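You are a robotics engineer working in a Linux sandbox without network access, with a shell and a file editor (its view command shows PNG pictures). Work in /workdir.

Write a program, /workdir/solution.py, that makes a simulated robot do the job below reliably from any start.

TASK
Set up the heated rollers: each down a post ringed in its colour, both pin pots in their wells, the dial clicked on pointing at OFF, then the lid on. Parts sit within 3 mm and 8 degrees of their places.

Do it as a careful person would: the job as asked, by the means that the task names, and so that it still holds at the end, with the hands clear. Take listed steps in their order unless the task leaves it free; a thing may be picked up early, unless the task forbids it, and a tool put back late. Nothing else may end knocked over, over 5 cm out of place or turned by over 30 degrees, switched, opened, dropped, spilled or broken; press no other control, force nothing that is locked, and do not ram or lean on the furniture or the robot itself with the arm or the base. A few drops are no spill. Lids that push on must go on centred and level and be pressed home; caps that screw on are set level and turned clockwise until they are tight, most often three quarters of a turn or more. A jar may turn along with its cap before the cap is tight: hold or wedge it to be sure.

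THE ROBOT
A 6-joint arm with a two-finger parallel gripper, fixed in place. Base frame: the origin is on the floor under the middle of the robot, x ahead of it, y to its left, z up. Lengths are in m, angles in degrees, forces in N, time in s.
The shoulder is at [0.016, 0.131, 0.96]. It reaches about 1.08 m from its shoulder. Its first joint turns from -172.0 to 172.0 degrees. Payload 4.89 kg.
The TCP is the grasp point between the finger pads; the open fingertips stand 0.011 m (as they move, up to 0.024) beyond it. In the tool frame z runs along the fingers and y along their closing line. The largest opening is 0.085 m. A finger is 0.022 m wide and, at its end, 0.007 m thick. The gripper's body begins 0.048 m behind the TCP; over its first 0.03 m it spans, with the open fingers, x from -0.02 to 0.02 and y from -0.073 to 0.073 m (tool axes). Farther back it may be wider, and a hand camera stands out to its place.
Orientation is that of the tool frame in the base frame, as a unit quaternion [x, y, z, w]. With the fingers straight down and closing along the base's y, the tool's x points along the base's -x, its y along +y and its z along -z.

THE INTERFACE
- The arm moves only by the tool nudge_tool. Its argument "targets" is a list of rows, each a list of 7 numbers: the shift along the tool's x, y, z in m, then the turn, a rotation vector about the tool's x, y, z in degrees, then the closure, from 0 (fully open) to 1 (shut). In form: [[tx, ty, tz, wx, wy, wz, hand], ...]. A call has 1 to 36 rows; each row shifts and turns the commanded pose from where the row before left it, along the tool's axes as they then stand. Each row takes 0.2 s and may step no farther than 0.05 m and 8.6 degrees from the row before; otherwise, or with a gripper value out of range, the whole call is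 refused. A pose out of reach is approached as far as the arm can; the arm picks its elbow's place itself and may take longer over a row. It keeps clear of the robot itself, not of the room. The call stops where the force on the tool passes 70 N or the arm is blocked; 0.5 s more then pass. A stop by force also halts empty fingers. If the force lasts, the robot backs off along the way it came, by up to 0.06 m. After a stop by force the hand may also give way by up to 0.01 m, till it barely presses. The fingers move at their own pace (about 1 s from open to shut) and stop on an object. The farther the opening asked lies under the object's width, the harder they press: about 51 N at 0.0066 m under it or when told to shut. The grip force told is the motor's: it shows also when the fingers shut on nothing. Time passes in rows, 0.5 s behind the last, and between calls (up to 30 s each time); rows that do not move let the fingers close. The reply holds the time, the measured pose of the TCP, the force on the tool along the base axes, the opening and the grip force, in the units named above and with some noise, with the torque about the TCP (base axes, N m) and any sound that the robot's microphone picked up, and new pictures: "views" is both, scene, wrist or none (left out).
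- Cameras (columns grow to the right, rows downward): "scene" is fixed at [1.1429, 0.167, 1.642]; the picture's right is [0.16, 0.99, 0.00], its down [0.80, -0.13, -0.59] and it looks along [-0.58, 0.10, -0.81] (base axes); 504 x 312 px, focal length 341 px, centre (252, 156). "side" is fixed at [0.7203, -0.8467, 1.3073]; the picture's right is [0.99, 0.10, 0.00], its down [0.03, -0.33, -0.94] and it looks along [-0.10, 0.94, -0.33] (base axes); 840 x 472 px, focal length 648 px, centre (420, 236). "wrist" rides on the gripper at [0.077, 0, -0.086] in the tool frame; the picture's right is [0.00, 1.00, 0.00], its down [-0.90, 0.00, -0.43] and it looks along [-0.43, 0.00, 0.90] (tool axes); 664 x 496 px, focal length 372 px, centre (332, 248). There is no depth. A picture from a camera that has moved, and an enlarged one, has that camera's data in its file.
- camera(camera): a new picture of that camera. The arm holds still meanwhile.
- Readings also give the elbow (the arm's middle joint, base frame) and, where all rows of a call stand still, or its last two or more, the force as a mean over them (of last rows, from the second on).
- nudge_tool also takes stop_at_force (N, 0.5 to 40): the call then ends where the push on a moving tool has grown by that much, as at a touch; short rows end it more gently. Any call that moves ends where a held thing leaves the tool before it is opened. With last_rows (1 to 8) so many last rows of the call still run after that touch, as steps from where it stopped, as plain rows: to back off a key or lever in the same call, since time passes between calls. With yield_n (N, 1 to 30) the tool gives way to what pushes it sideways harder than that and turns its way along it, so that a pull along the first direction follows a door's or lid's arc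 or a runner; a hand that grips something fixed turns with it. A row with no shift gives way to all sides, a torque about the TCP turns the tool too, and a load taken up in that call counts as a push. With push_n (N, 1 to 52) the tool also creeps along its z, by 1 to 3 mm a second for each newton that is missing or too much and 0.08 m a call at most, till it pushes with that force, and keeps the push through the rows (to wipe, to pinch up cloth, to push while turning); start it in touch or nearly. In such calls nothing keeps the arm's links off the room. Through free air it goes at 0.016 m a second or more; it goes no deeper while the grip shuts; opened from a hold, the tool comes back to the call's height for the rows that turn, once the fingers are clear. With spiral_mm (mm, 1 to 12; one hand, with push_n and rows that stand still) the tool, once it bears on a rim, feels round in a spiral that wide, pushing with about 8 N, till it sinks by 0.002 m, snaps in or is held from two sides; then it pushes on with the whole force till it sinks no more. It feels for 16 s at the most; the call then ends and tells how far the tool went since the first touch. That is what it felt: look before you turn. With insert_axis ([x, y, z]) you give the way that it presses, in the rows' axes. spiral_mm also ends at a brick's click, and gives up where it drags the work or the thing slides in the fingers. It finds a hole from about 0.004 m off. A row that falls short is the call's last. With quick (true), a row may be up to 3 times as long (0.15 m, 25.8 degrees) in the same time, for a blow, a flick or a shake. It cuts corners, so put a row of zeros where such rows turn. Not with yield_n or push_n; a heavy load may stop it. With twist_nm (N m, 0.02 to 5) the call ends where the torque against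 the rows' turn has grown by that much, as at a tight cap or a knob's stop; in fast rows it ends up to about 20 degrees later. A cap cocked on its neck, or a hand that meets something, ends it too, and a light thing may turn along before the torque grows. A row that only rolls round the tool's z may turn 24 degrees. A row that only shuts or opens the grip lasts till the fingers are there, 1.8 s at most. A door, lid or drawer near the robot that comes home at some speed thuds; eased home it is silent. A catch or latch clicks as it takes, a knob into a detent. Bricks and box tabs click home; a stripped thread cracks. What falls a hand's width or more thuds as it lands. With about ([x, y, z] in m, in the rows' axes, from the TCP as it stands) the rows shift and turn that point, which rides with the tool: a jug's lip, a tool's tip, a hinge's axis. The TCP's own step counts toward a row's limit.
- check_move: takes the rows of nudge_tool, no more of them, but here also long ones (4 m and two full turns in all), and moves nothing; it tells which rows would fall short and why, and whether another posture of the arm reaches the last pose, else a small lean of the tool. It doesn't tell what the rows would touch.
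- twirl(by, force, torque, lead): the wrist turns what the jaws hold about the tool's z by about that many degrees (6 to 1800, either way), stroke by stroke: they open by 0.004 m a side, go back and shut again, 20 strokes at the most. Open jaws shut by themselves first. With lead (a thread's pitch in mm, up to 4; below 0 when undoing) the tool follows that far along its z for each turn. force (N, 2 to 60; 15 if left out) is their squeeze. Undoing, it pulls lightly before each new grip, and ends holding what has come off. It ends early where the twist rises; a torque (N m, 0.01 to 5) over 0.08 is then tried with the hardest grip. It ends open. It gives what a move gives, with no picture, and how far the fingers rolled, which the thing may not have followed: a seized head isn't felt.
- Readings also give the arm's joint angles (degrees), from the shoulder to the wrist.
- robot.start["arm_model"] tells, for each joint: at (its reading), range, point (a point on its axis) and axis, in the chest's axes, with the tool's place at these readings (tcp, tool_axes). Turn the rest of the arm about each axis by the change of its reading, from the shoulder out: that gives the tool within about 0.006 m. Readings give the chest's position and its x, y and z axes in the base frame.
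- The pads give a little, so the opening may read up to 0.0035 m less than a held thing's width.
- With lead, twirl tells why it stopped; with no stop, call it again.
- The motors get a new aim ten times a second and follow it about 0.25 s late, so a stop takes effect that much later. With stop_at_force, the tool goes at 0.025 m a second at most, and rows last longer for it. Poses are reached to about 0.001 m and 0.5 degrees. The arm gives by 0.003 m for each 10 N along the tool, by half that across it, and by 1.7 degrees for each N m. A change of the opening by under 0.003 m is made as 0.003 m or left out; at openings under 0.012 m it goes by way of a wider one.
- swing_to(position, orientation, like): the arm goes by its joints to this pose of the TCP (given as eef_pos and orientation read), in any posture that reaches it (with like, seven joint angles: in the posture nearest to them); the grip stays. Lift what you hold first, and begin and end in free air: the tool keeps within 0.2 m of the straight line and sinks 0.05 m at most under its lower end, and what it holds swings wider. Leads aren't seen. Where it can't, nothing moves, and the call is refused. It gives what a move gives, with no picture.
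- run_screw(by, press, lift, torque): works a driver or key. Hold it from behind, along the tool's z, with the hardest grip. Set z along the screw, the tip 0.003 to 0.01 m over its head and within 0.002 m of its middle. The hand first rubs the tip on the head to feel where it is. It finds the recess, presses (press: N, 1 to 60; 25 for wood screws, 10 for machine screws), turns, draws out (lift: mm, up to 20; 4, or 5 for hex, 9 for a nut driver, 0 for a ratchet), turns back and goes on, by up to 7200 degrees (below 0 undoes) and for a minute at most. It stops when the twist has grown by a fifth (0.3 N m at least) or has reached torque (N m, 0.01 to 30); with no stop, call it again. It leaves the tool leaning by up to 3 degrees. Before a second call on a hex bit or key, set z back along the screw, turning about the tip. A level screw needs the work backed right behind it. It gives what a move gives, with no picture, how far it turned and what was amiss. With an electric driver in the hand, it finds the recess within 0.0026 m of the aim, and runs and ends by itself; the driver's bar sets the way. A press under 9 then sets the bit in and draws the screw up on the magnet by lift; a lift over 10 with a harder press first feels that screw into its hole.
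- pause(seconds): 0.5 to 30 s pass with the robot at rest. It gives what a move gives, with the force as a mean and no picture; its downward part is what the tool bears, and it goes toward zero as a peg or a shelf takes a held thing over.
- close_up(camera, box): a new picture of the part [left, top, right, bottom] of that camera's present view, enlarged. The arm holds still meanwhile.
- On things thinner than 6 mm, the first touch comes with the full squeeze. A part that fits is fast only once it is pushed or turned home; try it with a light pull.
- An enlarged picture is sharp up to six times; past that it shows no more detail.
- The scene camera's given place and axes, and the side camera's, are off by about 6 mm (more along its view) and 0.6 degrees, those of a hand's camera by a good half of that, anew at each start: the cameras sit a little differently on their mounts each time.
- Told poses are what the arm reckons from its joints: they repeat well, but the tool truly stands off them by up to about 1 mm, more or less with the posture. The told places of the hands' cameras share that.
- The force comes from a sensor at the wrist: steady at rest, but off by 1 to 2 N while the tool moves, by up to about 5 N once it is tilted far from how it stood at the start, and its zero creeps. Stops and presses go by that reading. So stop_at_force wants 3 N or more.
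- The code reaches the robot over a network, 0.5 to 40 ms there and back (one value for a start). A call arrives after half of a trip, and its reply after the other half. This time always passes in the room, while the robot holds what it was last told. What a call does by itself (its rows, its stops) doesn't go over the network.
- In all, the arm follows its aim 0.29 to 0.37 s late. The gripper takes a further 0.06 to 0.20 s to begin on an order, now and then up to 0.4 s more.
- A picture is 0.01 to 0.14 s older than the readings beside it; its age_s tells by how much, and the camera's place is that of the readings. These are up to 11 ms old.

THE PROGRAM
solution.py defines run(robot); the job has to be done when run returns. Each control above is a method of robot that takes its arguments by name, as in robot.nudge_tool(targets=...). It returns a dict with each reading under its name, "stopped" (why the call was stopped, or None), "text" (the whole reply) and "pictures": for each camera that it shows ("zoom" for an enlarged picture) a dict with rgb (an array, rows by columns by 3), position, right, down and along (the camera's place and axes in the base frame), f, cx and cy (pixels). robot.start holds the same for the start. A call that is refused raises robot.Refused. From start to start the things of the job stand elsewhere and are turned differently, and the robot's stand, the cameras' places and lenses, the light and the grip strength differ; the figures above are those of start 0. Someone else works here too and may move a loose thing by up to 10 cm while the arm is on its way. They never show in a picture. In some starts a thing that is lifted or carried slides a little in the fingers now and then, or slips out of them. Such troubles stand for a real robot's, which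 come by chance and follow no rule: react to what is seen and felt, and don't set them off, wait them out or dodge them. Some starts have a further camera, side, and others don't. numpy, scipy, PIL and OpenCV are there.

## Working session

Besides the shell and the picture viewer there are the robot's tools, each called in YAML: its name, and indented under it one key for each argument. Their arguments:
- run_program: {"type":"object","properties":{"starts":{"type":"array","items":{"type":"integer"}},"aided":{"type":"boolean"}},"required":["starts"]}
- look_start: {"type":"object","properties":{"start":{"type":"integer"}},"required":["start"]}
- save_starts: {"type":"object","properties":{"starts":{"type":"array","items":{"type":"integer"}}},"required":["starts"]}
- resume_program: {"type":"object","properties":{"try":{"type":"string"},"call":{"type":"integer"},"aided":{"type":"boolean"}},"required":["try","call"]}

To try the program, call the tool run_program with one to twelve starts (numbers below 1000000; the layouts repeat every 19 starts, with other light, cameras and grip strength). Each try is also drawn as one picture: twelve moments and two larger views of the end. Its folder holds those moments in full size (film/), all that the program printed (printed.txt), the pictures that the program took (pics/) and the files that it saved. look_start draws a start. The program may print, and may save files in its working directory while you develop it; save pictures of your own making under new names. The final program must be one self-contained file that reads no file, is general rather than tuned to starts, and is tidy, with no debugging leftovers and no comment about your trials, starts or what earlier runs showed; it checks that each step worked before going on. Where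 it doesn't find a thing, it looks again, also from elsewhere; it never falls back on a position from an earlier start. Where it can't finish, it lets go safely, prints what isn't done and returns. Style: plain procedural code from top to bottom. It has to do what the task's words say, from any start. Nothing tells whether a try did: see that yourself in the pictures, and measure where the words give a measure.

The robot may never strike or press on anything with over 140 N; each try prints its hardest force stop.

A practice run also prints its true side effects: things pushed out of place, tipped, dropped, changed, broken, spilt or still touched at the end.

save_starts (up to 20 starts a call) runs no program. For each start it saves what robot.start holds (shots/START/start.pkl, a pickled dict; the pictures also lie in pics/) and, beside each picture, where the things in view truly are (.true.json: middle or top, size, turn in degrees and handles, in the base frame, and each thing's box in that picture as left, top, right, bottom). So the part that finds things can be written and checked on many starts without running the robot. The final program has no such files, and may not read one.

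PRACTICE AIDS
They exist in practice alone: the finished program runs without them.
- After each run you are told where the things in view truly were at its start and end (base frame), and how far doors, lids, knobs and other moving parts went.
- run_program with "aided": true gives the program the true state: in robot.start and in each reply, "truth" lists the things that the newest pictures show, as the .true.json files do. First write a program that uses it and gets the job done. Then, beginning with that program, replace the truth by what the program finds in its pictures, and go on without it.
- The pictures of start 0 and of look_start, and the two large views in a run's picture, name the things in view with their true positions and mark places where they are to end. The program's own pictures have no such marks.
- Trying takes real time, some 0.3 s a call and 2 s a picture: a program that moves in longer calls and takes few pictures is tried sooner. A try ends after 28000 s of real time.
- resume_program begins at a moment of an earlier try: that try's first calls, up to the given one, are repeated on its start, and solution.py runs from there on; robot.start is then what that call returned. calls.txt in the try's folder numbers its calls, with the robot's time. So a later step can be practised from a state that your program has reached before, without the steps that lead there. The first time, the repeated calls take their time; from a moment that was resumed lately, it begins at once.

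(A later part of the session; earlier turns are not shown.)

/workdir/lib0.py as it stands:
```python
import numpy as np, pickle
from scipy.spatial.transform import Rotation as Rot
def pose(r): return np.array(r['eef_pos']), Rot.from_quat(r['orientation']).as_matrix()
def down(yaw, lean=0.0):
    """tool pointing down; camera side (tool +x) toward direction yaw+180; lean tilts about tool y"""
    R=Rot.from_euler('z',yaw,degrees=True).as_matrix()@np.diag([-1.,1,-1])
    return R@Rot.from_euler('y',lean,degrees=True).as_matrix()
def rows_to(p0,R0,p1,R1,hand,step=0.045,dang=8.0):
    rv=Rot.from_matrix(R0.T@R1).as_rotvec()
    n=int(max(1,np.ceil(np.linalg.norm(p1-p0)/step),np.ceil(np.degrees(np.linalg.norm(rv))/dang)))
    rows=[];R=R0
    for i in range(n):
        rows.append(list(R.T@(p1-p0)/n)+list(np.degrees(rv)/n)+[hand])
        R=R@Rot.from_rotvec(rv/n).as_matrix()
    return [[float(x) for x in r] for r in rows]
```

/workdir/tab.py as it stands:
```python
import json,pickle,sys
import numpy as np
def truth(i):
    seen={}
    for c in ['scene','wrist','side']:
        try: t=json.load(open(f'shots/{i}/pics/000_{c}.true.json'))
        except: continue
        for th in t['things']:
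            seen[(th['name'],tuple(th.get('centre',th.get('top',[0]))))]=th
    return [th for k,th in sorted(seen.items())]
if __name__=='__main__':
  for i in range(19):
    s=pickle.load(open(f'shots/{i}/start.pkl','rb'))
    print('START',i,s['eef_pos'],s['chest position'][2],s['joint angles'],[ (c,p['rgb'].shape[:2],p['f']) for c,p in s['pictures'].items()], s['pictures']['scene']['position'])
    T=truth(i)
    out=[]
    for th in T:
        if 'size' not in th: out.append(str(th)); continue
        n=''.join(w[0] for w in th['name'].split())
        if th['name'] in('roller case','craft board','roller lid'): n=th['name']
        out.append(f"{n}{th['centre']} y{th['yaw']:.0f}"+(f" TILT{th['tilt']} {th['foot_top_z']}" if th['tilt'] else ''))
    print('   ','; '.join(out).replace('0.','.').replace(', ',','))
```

```bash
cd /workdir; ls runs/002_start0 runs/002_start0/pics | head -100; cat runs/002_start0/calls.txt | head -8; cat runs/002_start0/pics/003*json
```

```text
runs/002_start0:
calls.txt
case.pkl
case2.pkl
dial.pkl
dial2.pkl
film
film.png
left.pkl
lid.pkl
lid2.pkl
lying.pkl
lying2.pkl
pics
printed.txt
right.pkl
solution.py

runs/002_start0/pics:
000_scene.json
000_scene.png
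000_side.json
000_side.png
000_wrist.json
000_wrist.png
002_wrist.json
002_wrist.png
003_zoom.json
003_zoom.png
004_zoom.json
004_zoom.png
005_zoom.json
005_zoom.png
006_zoom.json
006_zoom.png
007_wrist.json
007_wrist.png
009_zoom.json
009_zoom.png
010_zoom.json
010_zoom.png
011_wrist.json
011_wrist.png
012_zoom.json
012_zoom.png
013_wrist.json
013_wrist.png
014_zoom.json
014_zoom.png
015_wrist.json
015_wrist.png
017_zoom.json
017_zoom.png
018_wrist.json
018_wrist.png
019_zoom.json
019_zoom.png
020_wrist.json
020_wrist.png
022_zoom.json
022_zoom.png
024_wrist.json
024_wrist.png
026_zoom.json
026_zoom.png
027_wrist.json
027_wrist.png
028_zoom.json
028_zoom.png
029_wrist.json
029_wrist.png
030_zoom.json
030_zoom.png
1 1.9 s nudge_tool
2 3.8 s nudge_tool
3 3.8 s close_up
4 3.8 s close_up
5 3.8 s close_up
6 3.8 s close_up
7 5.7 s nudge_tool
8 5.8 s close_up
{"position": [0.6108, 0.3412, 1.0796], "right": [-0.7061, 0.7081, 0.0058], "down": [0.7081, 0.7061, 0.004], "along": [-0.0013, 0.0069, -1.0], "f": 1023.8, "cx": 640.6, "cy": 462.9, "age_s": 0.044}
```

View /workdir/runs/002_start0/pics/002_wrist.png

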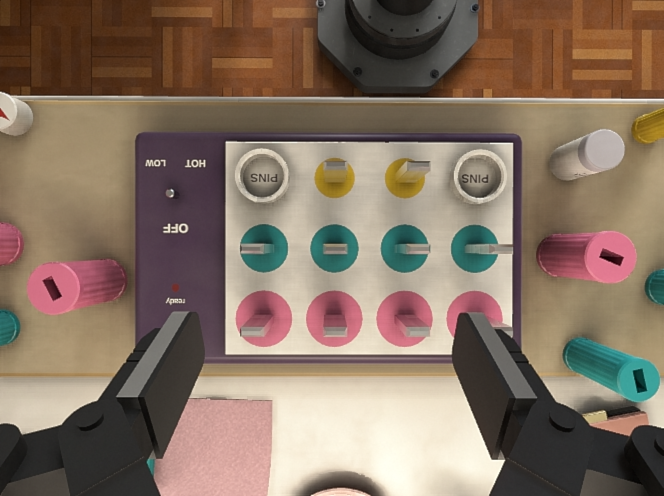

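View /workdir/runs/002_start0/pics/003_zoom.png

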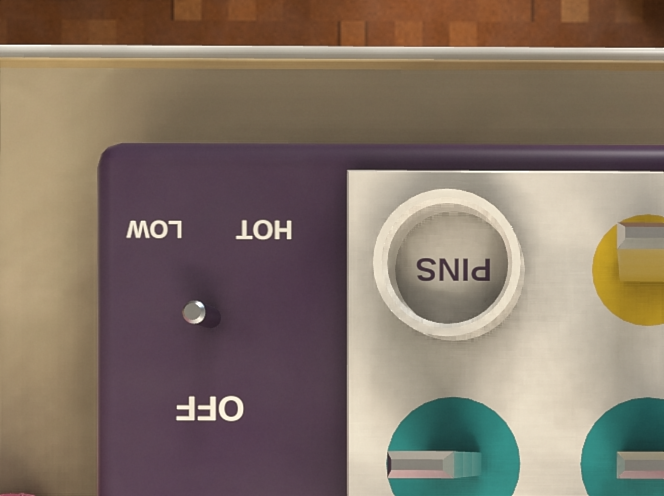

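View /workdir/runs/002_start0/pics/009_zoom.png

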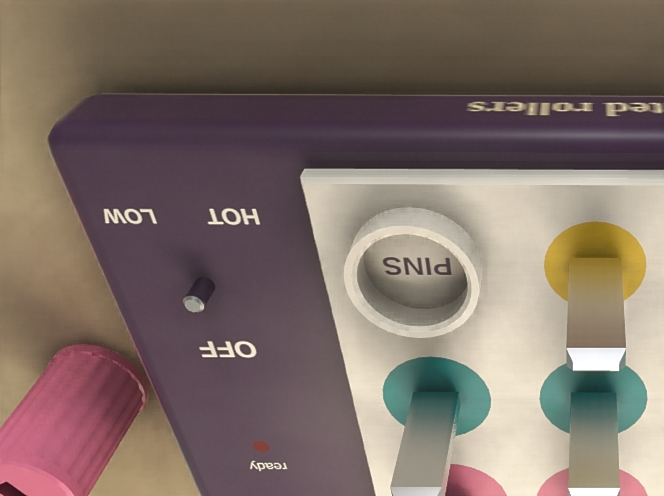

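View /workdir/runs/002_start0/pics/010_zoom.png

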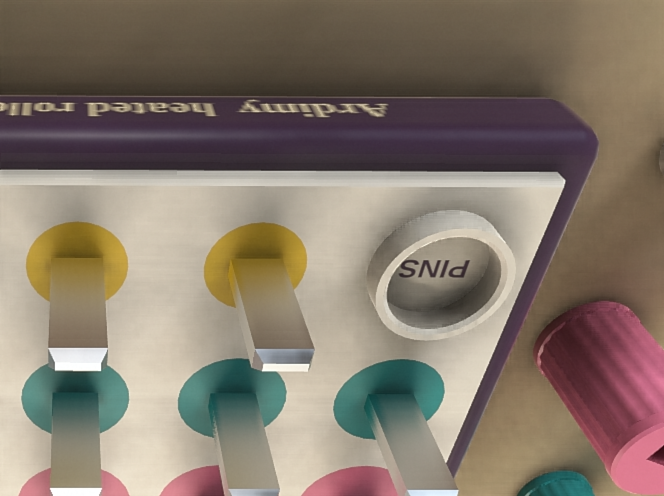

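```bash
cd /workdir; cat > mont.py <<'E'
import sys
from PIL import Image
def mont(files,out,cols=2,scale=1.0):
    ims=[Image.open(f).convert('RGB') if isinstance(f,str) else Image.fromarray(f) for f in files]
    ims=[i.resize((int(i.width*scale),int(i.height*scale)),Image.LANCZOS) for i in ims]
    w=max(i.width for i in ims);h=max(i.height for i in ims)
    W=Image.new('RGB',(w*cols,h*((len(ims)+cols-1)//cols)))
    for j,i in enumerate(ims): W.paste(i,((j%cols)*w,(j//cols)*h))
    W.save(out)
if __name__=='__main__':
    mont(sys.argv[4:],sys.argv[1],int(sys.argv[2]),float(sys.argv[3]))
E
P=runs/002_start0/pics; python3 mont.py v/a.png 2 1 $P/011_wrist.png $P/012_zoom.png $P/014_zoom.png $P/017_zoom.png; python3 mont.py v/b.png 2 1 $P/019_zoom.png $P/022_zoom.png $P/027_wrist.png $P/030_zoom.png
```

```text
(no output)
```

View /workdir/v/a.png

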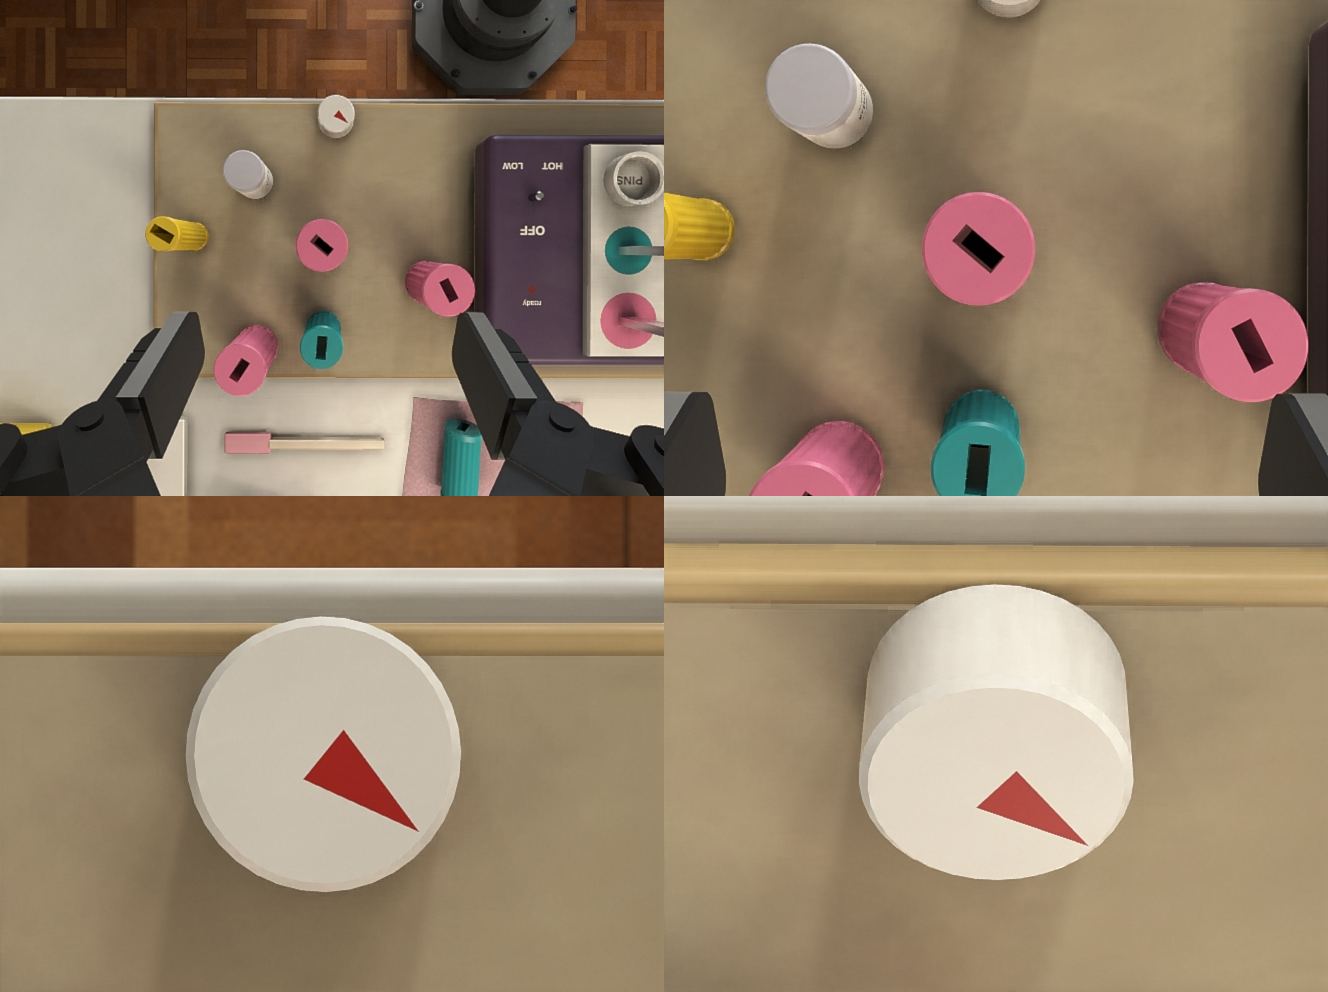

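View /workdir/v/b.png

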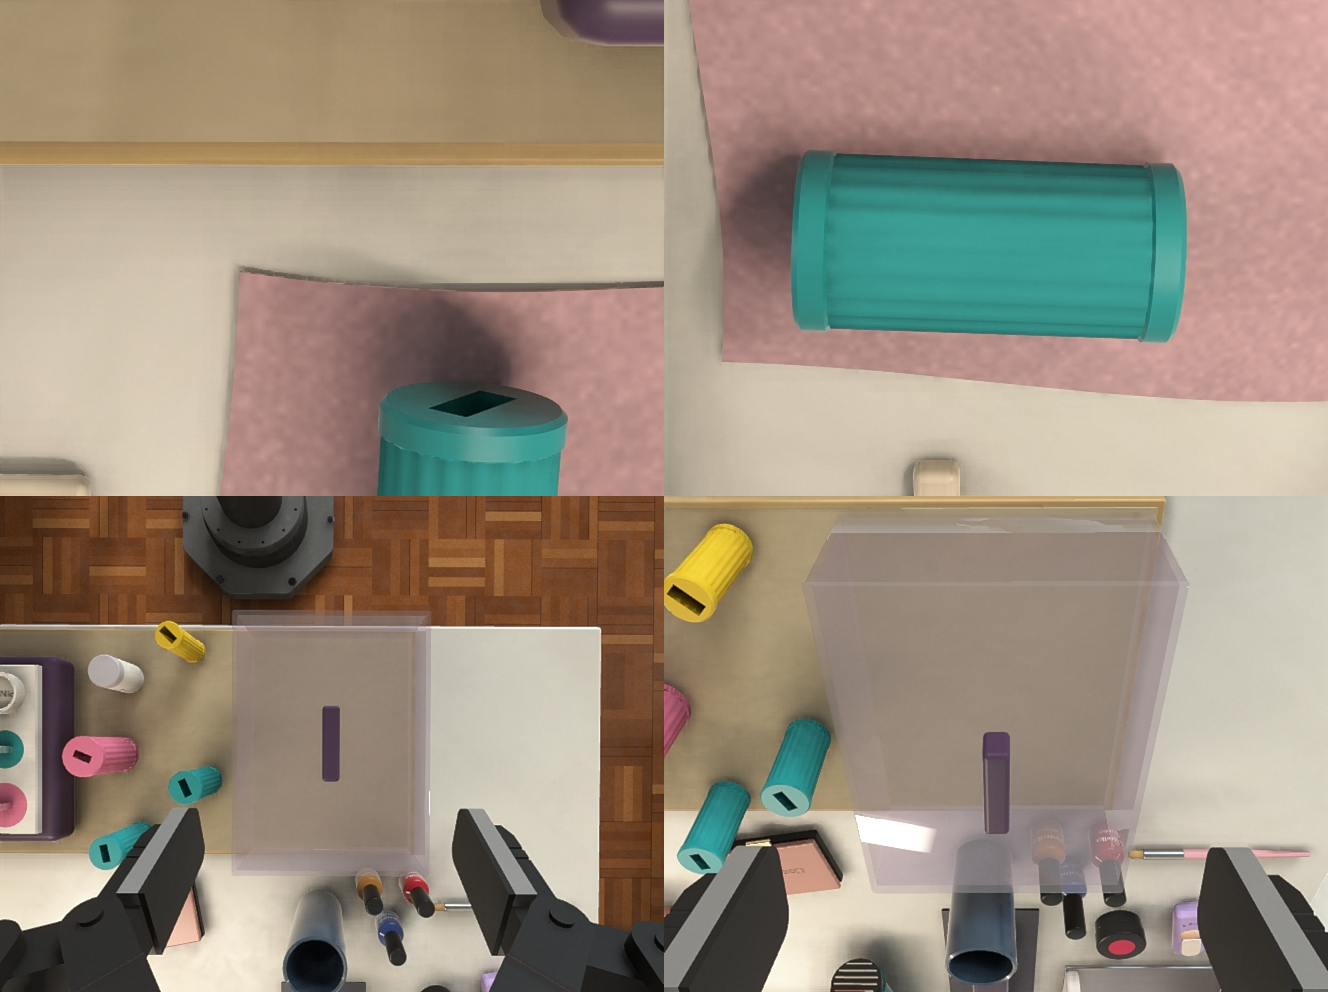

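```bash
cd /workdir; cat > solution.py <<'E'
import sys; sys.path.insert(0,'/workdir')
from lib0 import *
def run(robot):
    r=robot.start
    T=r['truth']
    case=[t for t in T if t['name']=='roller case'][0]
    def err(p,R):
        p0,R0=pose(r)
        return np.round((p0-p)*1000,1), np.round(np.degrees(Rot.from_matrix(R0@R.T).as_rotvec()),2)
    def go(p,R,views=None,hand=0,tag=''):
        nonlocal r
        p0,R0=pose(r)
        kw={'views':views} if views else {}
        r=robot.nudge_tool(targets=rows_to(p0,R0,np.array(p),R,hand),**kw)
        print(tag,*err(p,R), r['stopped'], r['time'], r['force'])
        return r
    def still(p,R,n=2):
        nonlocal r
        r=robot.nudge_tool(targets=[[0,0,0,0,0,0,0]]*n); print('  still',*err(p,R),r['time'],r['force'])
    p=np.array([0.5,0.3,1.05]);R=down(45)
    go(p,R);still(p,R);still(p,R)
    r=robot.pause(seconds=1);print('pause',*err(p,R))
    go(p,R,tag='  again');go(p,R,tag='  again');go(p,R,tag='  again')
    p=np.array([0.7,0.1,0.95]);R=down(0)
    go(p,R);go(p,R,tag='  again');go(p,R,tag='  again');go(p,R,tag='  again')
    for d in ([.001,0,0],[.001,0,0],[-.001,0,0],[0,.0005,0],[0,.0005,0],[0,-.0005,0],[0,0,-.02],[0,0,-.002],[0,0,.002]):
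        r=robot.nudge_tool(targets=[[*(R.T@np.array(d)).tolist(),0,0,0,0]]); p=p+d; print('  step',d,*err(p,R),r['force'])
    for h in (0.1,0.3,0.5,0.6,0.8,1.0,0.5,0):
        r=robot.nudge_tool(targets=[[0,0,0,0,0,0,h]]);print(h,r['width'],r['grip_force'],r['time'])
    print(robot.check_move(targets=[[-0.4,0,0,0,0,0,0]])['text'])
    c=np.array(case['centre']); c[2]=0.80
    u=np.array([1,-1,0])/2**.5
    out=[]
    for yaw,lean,h in [(45,10,.26),(135,10,.26),(-45,10,.26),(-120,10,.26),(0,0,.22),(90,0,.22),(45,-20,.26),(45,30,.26),(-45,-15,0.26)]:
        R=down(yaw,lean)
        along=R@np.array([-0.33,0,0.944])
        p=c-along*h-R@np.array([0.077,0,-0.086])
        go(p,R); r=robot.pause(seconds=0.5)
        a=robot.camera(camera='wrist')
        z=robot.close_up(camera='wrist',box=[100,20,564,366])
        out.append((r,a,z))
    print(z['text'])
    print(z.keys())
    pickle.dump(out,open('views.pkl','wb'))
E
```

```text
(no output)
```

run_program:
  starts: [0]
  aided: true

```text
start 0: the program ran to its end; ended at 62 s after 65 calls; force stops 0; side effects: none; picture: runs/003_start0/film.png
truly, at the start (base frame, m): large roller middle [0.762, 0.228, 0.799], turned 72.0 degrees; large roller middle [0.802, 0.145, 0.799], turned -85.0 degrees; large roller middle [0.902, 0.165, 0.799], turned -168.0 degrees; large roller middle [0.477, 0.482, 0.799], turned -68.0 degrees; medium roller middle [0.523, 0.556, 0.799], turned 58.0 degrees; medium roller middle [0.432, 0.565, 0.799], turned -111.0 degrees; medium roller middle [0.849, 0.354, 0.776], turned 133.0 degrees; medium roller middle [0.852, 0.194, 0.799], turned 40.0 degrees; small roller middle [0.348, 0.46, 0.799], turned -90.0 degrees; small roller middle [0.874,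 0.062, 0.799], turned 105.0 degrees; pin pot middle [0.415, 0.432, 0.79], turned -45.0 degrees; pin pot middle [0.805, 0.065, 0.79], turned -137.0 degrees; roller lid middle [0.314, 0.628, 0.817], turned 45.0 degrees; heat dial middle [0.72, 0.076, 0.776], turned 6.0 degrees; roller case middle [0.61, 0.341, 0.811], turned -45.0 degrees; craft board middle [0.576, 0.364, 0.764], turned -45.0 degrees
truly, at the end (base frame, m): large roller middle [0.762, 0.228, 0.799], turned 72.0 degrees; large roller middle [0.802, 0.145, 0.799], turned -85.0 degrees; large roller middle [0.902, 0.165, 0.799], turned -168.0 degrees; large roller middle [0.477, 0.482, 0.799], turned -68.0 degrees; medium roller middle [0.523, 0.556, 0.799], turned 58.0 degrees; medium roller middle [0.432, 0.565, 0.799], turned -111.0 degrees; medium roller middle [0.849, 0.354, 0.776], turned 133.0 degrees; medium roller middle [0.852, 0.194, 0.799], turned 40.0 degrees; small roller middle [0.348, 0.46, 0.799], turned -90.0 degrees; small roller middle [0.874, 0.062, 0.799], turned 105.0 degrees; pin pot middle [0.415, 0.432, 0.79], turned -45.0 degrees; pin pot middle [0.805, 0.065, 0.79], turned -137.0 degrees; roller lid middle [0.314, 0.628, 0.817], turned 45.0 degrees; heat dial middle [0.72, 0.076, 0.776], turned 6.0 degrees; roller case middle [0.61, 0.341, 0.811], turned -45.0 degrees; craft board middle [0.576, 0.364, 0.764], turned -45.0 degrees
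 [0.3 0.2 0.5] [-0.11 -0.04  0.03] None 1.9 [-0.1, 0.1, -0.1]
  still [0.2 0.  0.5] [ 0.04 -0.11  0.03] 3.0 [-0.2, 0.1, -0.2]
  still [0.2 0.  0.5] [ 0.04 -0.11  0.03] 4.0 [-0.2, 0.3, -0.2]
pause [0.3 0.  0.5] [ 0.04 -0.11  0.03]
  again [ 0.3  0.  -0.6] [ 0.04 -0.11  0.03] None 6.4 [-0.2, -0.2, -0.1]
  again [-0.6  0.   0.3] [0.08 0.41 0.03] None 7.3 [-0.2, 0.1, -0.2]
  again [0.2 0.1 0.4] [ 0.04 -0.11  0.03] None 8.2 [0.1, -0.2, -0.2]
 [-0.5 -0.9  0.2] [-0.11  0.11  0.  ] None 11.1 [-0.1, 0.1, -0.4]
  again [-0.2  0.1  0.3] [-0.11  0.11  0.  ] None 12.9 [-0.2, 0.1, 0.0]
  again [ 0.7  0.  -0.6] [-0.23 -0.34  0.  ] None 13.8 [0.0, 0.4, 0.0]
  again [-0.5  0.   0.6] [0.46 0.   0.  ] None 14.7 [-0.1, 0.5, -0.4]
  step [0.001, 0, 0] [-0.6 -0.1  0.4] [0.46 0.   0.  ] [-0.3, 0.2, 0.0]
  step [0.001, 0, 0] [-0.5 -0.2  0.4] [0.46 0.   0.  ] [-0.2, -0.1, 0.0]
  step [-0.001, 0, 0] [-0.5 -0.3  0.6] [0.46 0.   0.  ] [-0.4, -0.1, -0.3]
  step [0, 0.0005, 0] [-0.4  0.3  0.6] [0.46 0.   0.  ] [0.0, -0.1, -0.1]
  step [0, 0.0005, 0] [-0.4 -0.2  0.6] [0.46 0.   0.  ] [-0.1, -0.1, -0.4]
  step [0, -0.0005, 0] [-0.4  0.3  0.6] [0.46 0.   0.  ] [0.0, 0.0, -0.1]
  step [0, 0, -0.02] [-0.1  0.4  0.4] [0.46 0.   0.  ] [0.1, 0.4, 0.1]
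  step [0, 0, -0.002] [-0.3  0.5  0.2] [0.46 0.   0.  ] [0.0, 0.3, -0.1]
  step [0, 0, 0.002] [-0.4  0.3  0.5] [0.46 0.   0.  ] [0.2, 0.1, -0.2]
0.1 0.0772 0.0 23.6
0.3 0.0592 0.1 24.8
0.5 0.0425 0.0 26.1
0.6 0.0344 0.2 27.2
0.8 0.0173 0.0 28.4
1.0 0.0 37.5 29.7
0.5 0.0425 0.0 31.4
0 0.0851 0.1 32.9
would fall short: row 1 (row 1: joint 3 at its end (1 is at the shoulder); short by 0.146 m and 0.0 degrees; no clear posture reaches the last pose from here)
 [ 0.1  0.3 -1.4] [-0.4   0.14 -0.1 ] None 34.9 [-0.6, -0.6, -0.5]
 [0.3 0.5 0.6] [ 0.26 -0.04  0.18] None 39.0 [0.1, -0.4, 0.3]
 [-18.1  18.6  -0. ] [-9.0000e-02 -1.3000e-01 -1.1896e+02] None 42.5 [0.6, 0.8, 0.8]
 [ 4.9 22.8 -0. ] [-1.300e-01 -4.000e-02 -4.396e+01] None 44.4 [0.3, 0.4, 0.6]
 [-9.9  7.2 36.8] [  14.25    1.82 -163.38] None 46.4 [0.1, 0.2, 0.3]
 [-0.4  0.2 -0.4] [-0.32  0.    0.16] None 50.9 [0.2, 0.4, -0.2]
 [ 0.6 -0.6 -0.3] [ 0.36 -0.18  0.18] None 54.0 [0.9, 1.8, 0.9]
 [-0.3  0.2 -0.2] [-0.05 -0.14  0.09] None 57.1 [-0.9, -0.5, -1.1]
 [ 0.3 -0.1  0.4] [-0.03  0.21 -0.08] None 61.4 [0.2, -0.3, 0.7]
1.43 times; it has an f, cx and cy of its own
dict_keys(['stopped', 'text', '1.43 times; it has an f, cx and cy of its own', 'truth', 'pictures'])
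```

```bash
cd /workdir
cat > vis0.py <<'E'
import numpy as np, cv2, pickle
from scipy.spatial.transform import Rotation as Rot
from scipy.optimize import least_squares
def cam(pic,he=np.zeros(6)):
    A=np.array([pic['right'],pic['down'],pic['along']],float).T
    U,_,V=np.linalg.svd(A);A=U@V
    return np.array(pic['position'])+A@he[:3], A@Rot.from_rotvec(he[3:6]).as_matrix()
def proj(pic,P,he=np.zeros(6)):
    c,A=cam(pic,he);q=(np.asarray(P)-c)@A
    return q[...,:2]/q[...,2:]*pic['f']+np.array([pic['cx'],pic['cy']])
def back(pic,uv,z,he=np.zeros(6)):
    c,A=cam(pic,he);uv=np.asarray(uv,float)
    d=np.concatenate([(uv-[pic['cx'],pic['cy']])/pic['f'],np.ones(uv.shape[:-1]+(1,))],-1)@A.T
    return c+d*((z-c[2])/d[...,2:])
def samp(img,uv):
    uv=(uv-0.5).astype(np.float32)
    return cv2.remap(img,uv[...,0],uv[...,1],cv2.INTER_LINEAR,borderMode=cv2.BORDER_REPLICATE)
def rect(pic,c,yaw,w,h,res,he=np.zeros(6)):
    a=np.radians(yaw);u=np.array([np.cos(a),np.sin(a),0]);v=np.array([-np.sin(a),np.cos(a),0])
    X,Y=np.meshgrid((np.arange(w)-(w-1)/2)*res,-(np.arange(h)-(h-1)/2)*res)
    return samp(pic['rgb'],proj(pic,np.array(c)+X[...,None]*u+Y[...,None]*v,he))
E
python3 - <<'E'
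import sys; sys.path.insert(0,'/workdir')
from vis0 import *
from mont import mont
V=pickle.load(open('/workdir/runs/003_start0/views.pkl','rb'))
print({k:v for k,v in V[0][2]['pictures']['zoom'].items() if k!='rgb'},V[0][2]['pictures']['zoom']['rgb'].shape)
mont([rect(v[2]['pictures']['zoom'],[0.61,0.341,0.805],-45,660,420,0.0005) for v in V[:8]][::2],'/workdir/v/a.png',2)
E
```

```text
{'position': array([0.5808, 0.3129, 1.0563]), 'right': array([-0.7041,  0.7101, -0.0019]), 'down': array([0.6848, 0.6797, 0.2629]), 'along': array([ 0.188 ,  0.1838, -0.9648]), 'f': 531.7, 'cx': 332.0, 'cy': 326.7, 'age_s': 0.054} (496, 664, 3)
```

View /workdir/v/a.png

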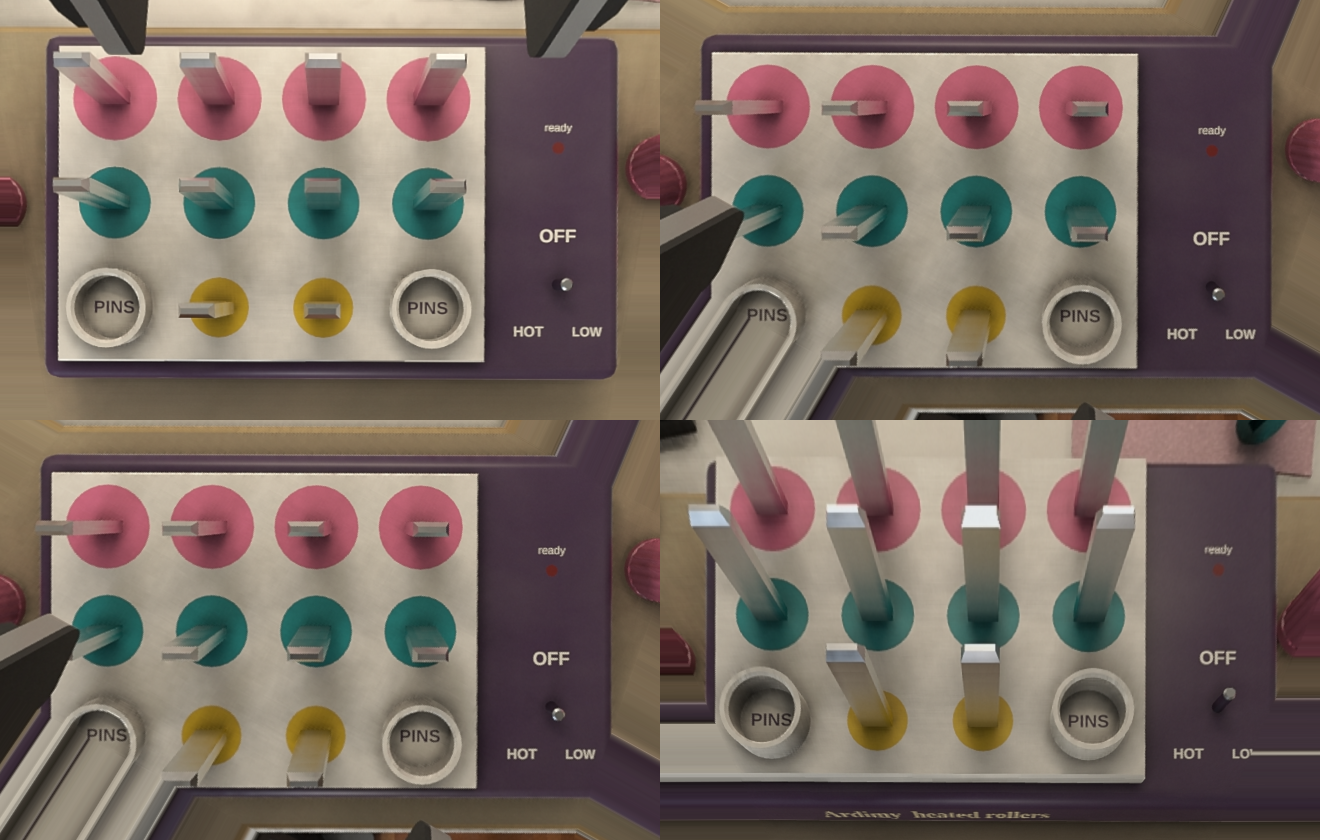

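```bash
cd /workdir; cat > fit0.py <<'E'
from vis0 import *
import sys
V=pickle.load(open(sys.argv[1],'rb'))
pics=[v[2]['pictures']['zoom'] for v in V]+[v[1]['pictures']['wrist'] for v in V]
def lab(pic): return cv2.cvtColor(pic['rgb'].astype(np.float32)/255,cv2.COLOR_RGB2Lab)
labs=[lab(p) for p in pics]
th=np.linspace(0,2*np.pi,72,endpoint=False)
cells=[(i,2,0) for i in range(4)]+[(i,1,1) for i in range(4)]+[(1,0,2),(2,0,2)]
dirs=[np.array([1,0.1]),np.array([-1,-0.15]),np.array([0.05,1])]
def model(x,dr=0):
    a=x[9];u=np.array([np.cos(a),np.sin(a),0]);v=np.array([-np.sin(a),np.cos(a),0])
    return np.array([x[6:9]+((i-1.5)*x[10]+(x[12+k]+dr)*np.cos(th))[:,None]*u+((j-1)*x[11]+(x[12+k]+dr)*np.sin(th))[:,None]*v for i,j,k in cells])
x=np.r_[np.zeros(6),0.61-0.027,0.341+0.027,0.805,-np.pi/4,0.052,0.052,.021,.018,.015,0,1]
def P(pic,pts,x):
    uv=proj(pic,pts,x[:6]);c=np.array([pic['cx'],pic['cy']]);n=(uv-c)/pic['f']
    return c+n*pic['f']*(x[16]+x[15]*(n**2).sum(-1,keepdims=True))
for it,reach in enumerate([.008,.005,.003,.0015,.001,.001]):
    obs=[]
    for pic,L in zip(pics,labs):
        s=np.linspace(-reach,reach,41)
        uv=np.stack([P(pic,model(x,d),x) for d in s],2)
        o=[]
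        for n,(i,j,k) in enumerate(cells):
            pr=samp(L,uv[n])[...,1:]@dirs[k]
            g=-(pr[:,2:]-pr[:,:-2]); g=cv2.GaussianBlur(g,(0,0),sigmaX=1.5,sigmaY=0.01)
            b=np.clip(g.argmax(1),1,37);ar=np.arange(72)
            l,m,r=g[ar,b-1],g[ar,b],g[ar,b+1]
            t=b+1+np.clip(0.5*(l-r)/(l-2*m+r-1e-9),-.5,.5)
            nn=uv[n][:,-1]-uv[n][:,0]
            e=uv[n][:,0]+nn*(t/40)[:,None]
            tan=np.roll(uv[n][:,20],1,0)-np.roll(uv[n][:,20],-1,0); nor=np.c_[tan[:,1],-tan[:,0]];nor/=np.linalg.norm(nor,axis=1)[:,None]
            ok=(pr[:,:3].mean(1)-pr[:,-3:].mean(1)>14)&(m>0.6*np.percentile(m,75))&(e[:,0]>2)&(e[:,0]<662)&(e[:,1]>2)&(e[:,1]<494)
            o.append((e,nor,ok))
        obs.append([np.array(z) for z in zip(*o)])
    free=list(range(10)) if it<3 else list(range(15)) if it<5 else list(range(17))
    def res(y,split=False):
        xx=x.copy();xx[free]=y
        M=model(xx)
        r=[((P(pic,M,xx)-e)*nor).sum(-1)[ok] for pic,(e,nor,ok) in zip(pics,obs)]
        return r if split else np.concatenate(r)
    s=least_squares(res,x[free],loss='cauchy',f_scale=max(0.3,reach*400),x_scale='jac');x[free]=s.x
    print(it,len(s.fun),np.median(abs(s.fun)).round(3),(x[:3]*1000).round(2),np.degrees(x[3:6]).round(2),x[6:9].round(4),np.degrees(x[9]).round(3),(x[10:15]*1000).round(2),x[15:].round(4))
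print([np.median(abs(r)).round(2) for r in res(s.x,True)])
np.save('x0.npy',x)
E
python3 fit0.py runs/003_start0/views.pkl
```

```text
0 7437 1.419 [ 5.78 -3.02 -4.67] [-0.45 -1.2   2.6 ] [0.5892 0.3649 0.8092] -48.038 [52. 52. 21. 18. 15.] [0. 1.]
1 10633 0.428 [ 0.92 -0.85 -4.91] [ 0.07  0.11 -0.34] [0.5889 0.3631 0.8099] -44.863 [52. 52. 21. 18. 15.] [0. 1.]
2 10910 0.391 [ 0.92 -0.87 -4.96] [ 0.07  0.11 -0.37] [0.5889 0.3631 0.8099] -44.829 [52. 52. 21. 18. 15.] [0. 1.]
3 11042 0.158 [ 0.8  -0.94 -4.49] [ 0.06  0.15 -0.45] [0.5889 0.363  0.8098] -44.747 [52.   51.99 20.78 17.75 14.78] [0. 1.]
4 10812 0.177 [ 0.81 -0.92 -4.53] [ 0.06  0.14 -0.44] [0.5889 0.363  0.8098] -44.755 [52.01 52.   20.78 17.75 14.78] [0. 1.]
5 10808 0.173 [ 0.81 -0.86 -4.34] [ 0.07  0.15 -0.44] [0.5889 0.363  0.8098] -44.751 [52.02 52.01 20.78 17.76 14.78] [0.0022 0.9986]
[np.float64(0.14), np.float64(0.14), np.float64(0.18), np.float64(0.28), np.float64(0.16), np.float64(0.21), np.float64(0.23), np.float64(0.16), np.float64(0.16), np.float64(0.15), np.float64(0.15), np.float64(0.17), np.float64(0.24), np.float64(0.16), np.float64(0.16), np.float64(0.21), np.float64(0.15), np.float64(0.17)]
```

```bash
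cd /workdir; cat > t1.py <<'E'
from vis0 import *
from mont import mont
V=pickle.load(open('runs/003_start0/views.pkl','rb'))
x=np.load('x0.npy');he=x[:6];a=x[9];u=np.array([np.cos(a),np.sin(a),0]);v=np.array([-np.sin(a),np.cos(a),0])
def W(X,Y,Z): return x[6:9]+X*u+Y*v+np.array([0,0,Z])
pics=[v_[2]['pictures']['zoom'] for v_ in V]
def grid(im,res):
    im=im.copy();h,w=im.shape[:2]
    for k in range(-40,41):
        px=int(round((w-1)/2+k*0.005/res));py=int(round((h-1)/2+k*0.005/res))
        if 0<=px<w: im[::4,px]=(0,255,0) if k else (255,0,0)
        if 0<=py<h: im[py,::4]=(0,255,0) if k else (255,0,0)
    return im
ims=[]
for c,res in [(W(.026,0,.045),.00012),(W(.078,-.052,.012),.00022),(W(.143,-.039,.005),.00012)]:
    for k in (0,1,5,6,7):
        ims.append(grid(rect(pics[k],c,np.degrees(a),260,260,res,he),res))
mont(ims,'v/a.png',5)
E
python3 t1.py
```

```text
(no output)
```

View /workdir/v/a.png

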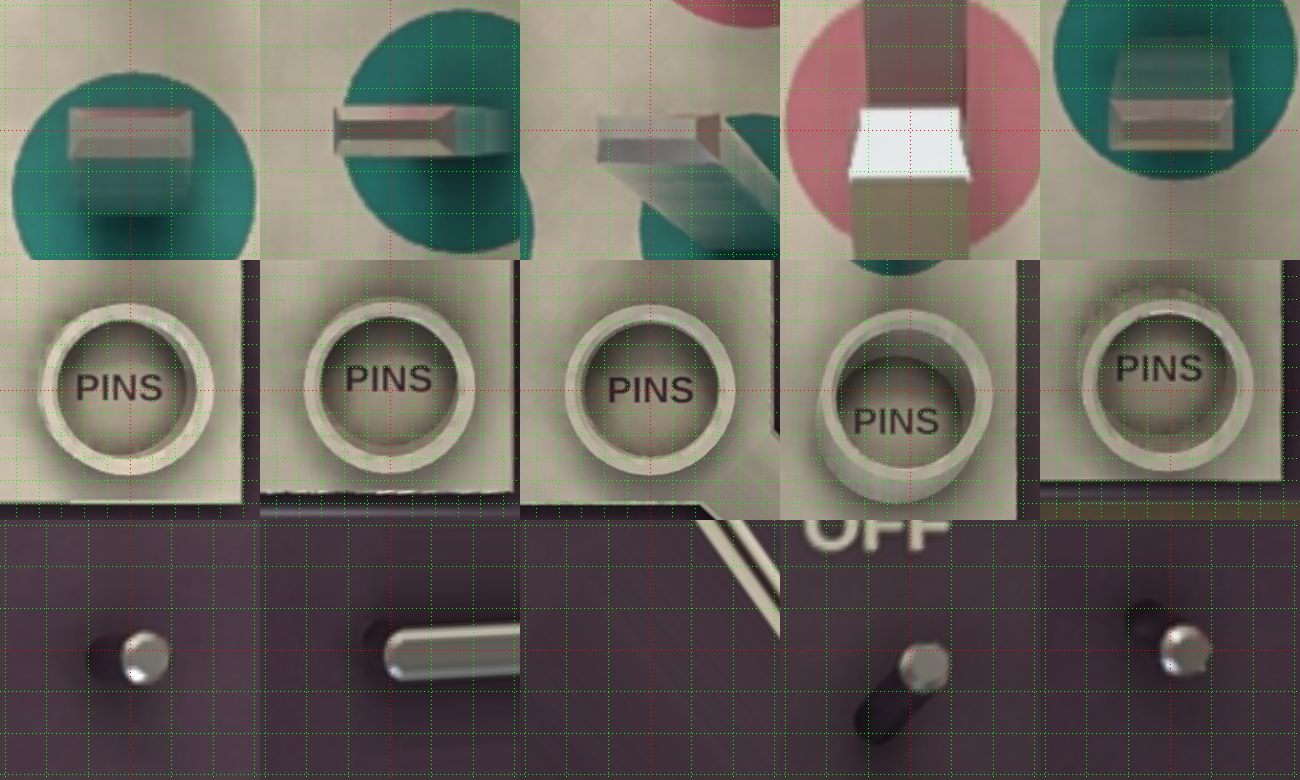

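```bash
cd /workdir
cat > t2.py <<'E'
from vis0 import *
from mont import mont
from tab import truth
import json
ims=[]
CASE={}
for i in range(19):
    s=pickle.load(open(f'shots/{i}/start.pkl','rb'))
    T=truth(i)
    c=[t for t in T if t['name']=='roller case']
    guess={1:(.575,.518),3:(.575,.447),7:(.575,.377),9:(.468,.341),10:(.468,.341),11:(.645,.377),14:(.68,.412)}
    c=c[0]['centre'][:2] if c else guess[i]
    CASE[i]=list(c)
    ims.append(rect(s['pictures']['scene'],[*c,0.81],-45,260,160,0.0015))
mont(ims,'v/a.png',5)
json.dump(CASE,open('cases.json','w'))
E
python3 t2.py
```

```text
(no output)
```

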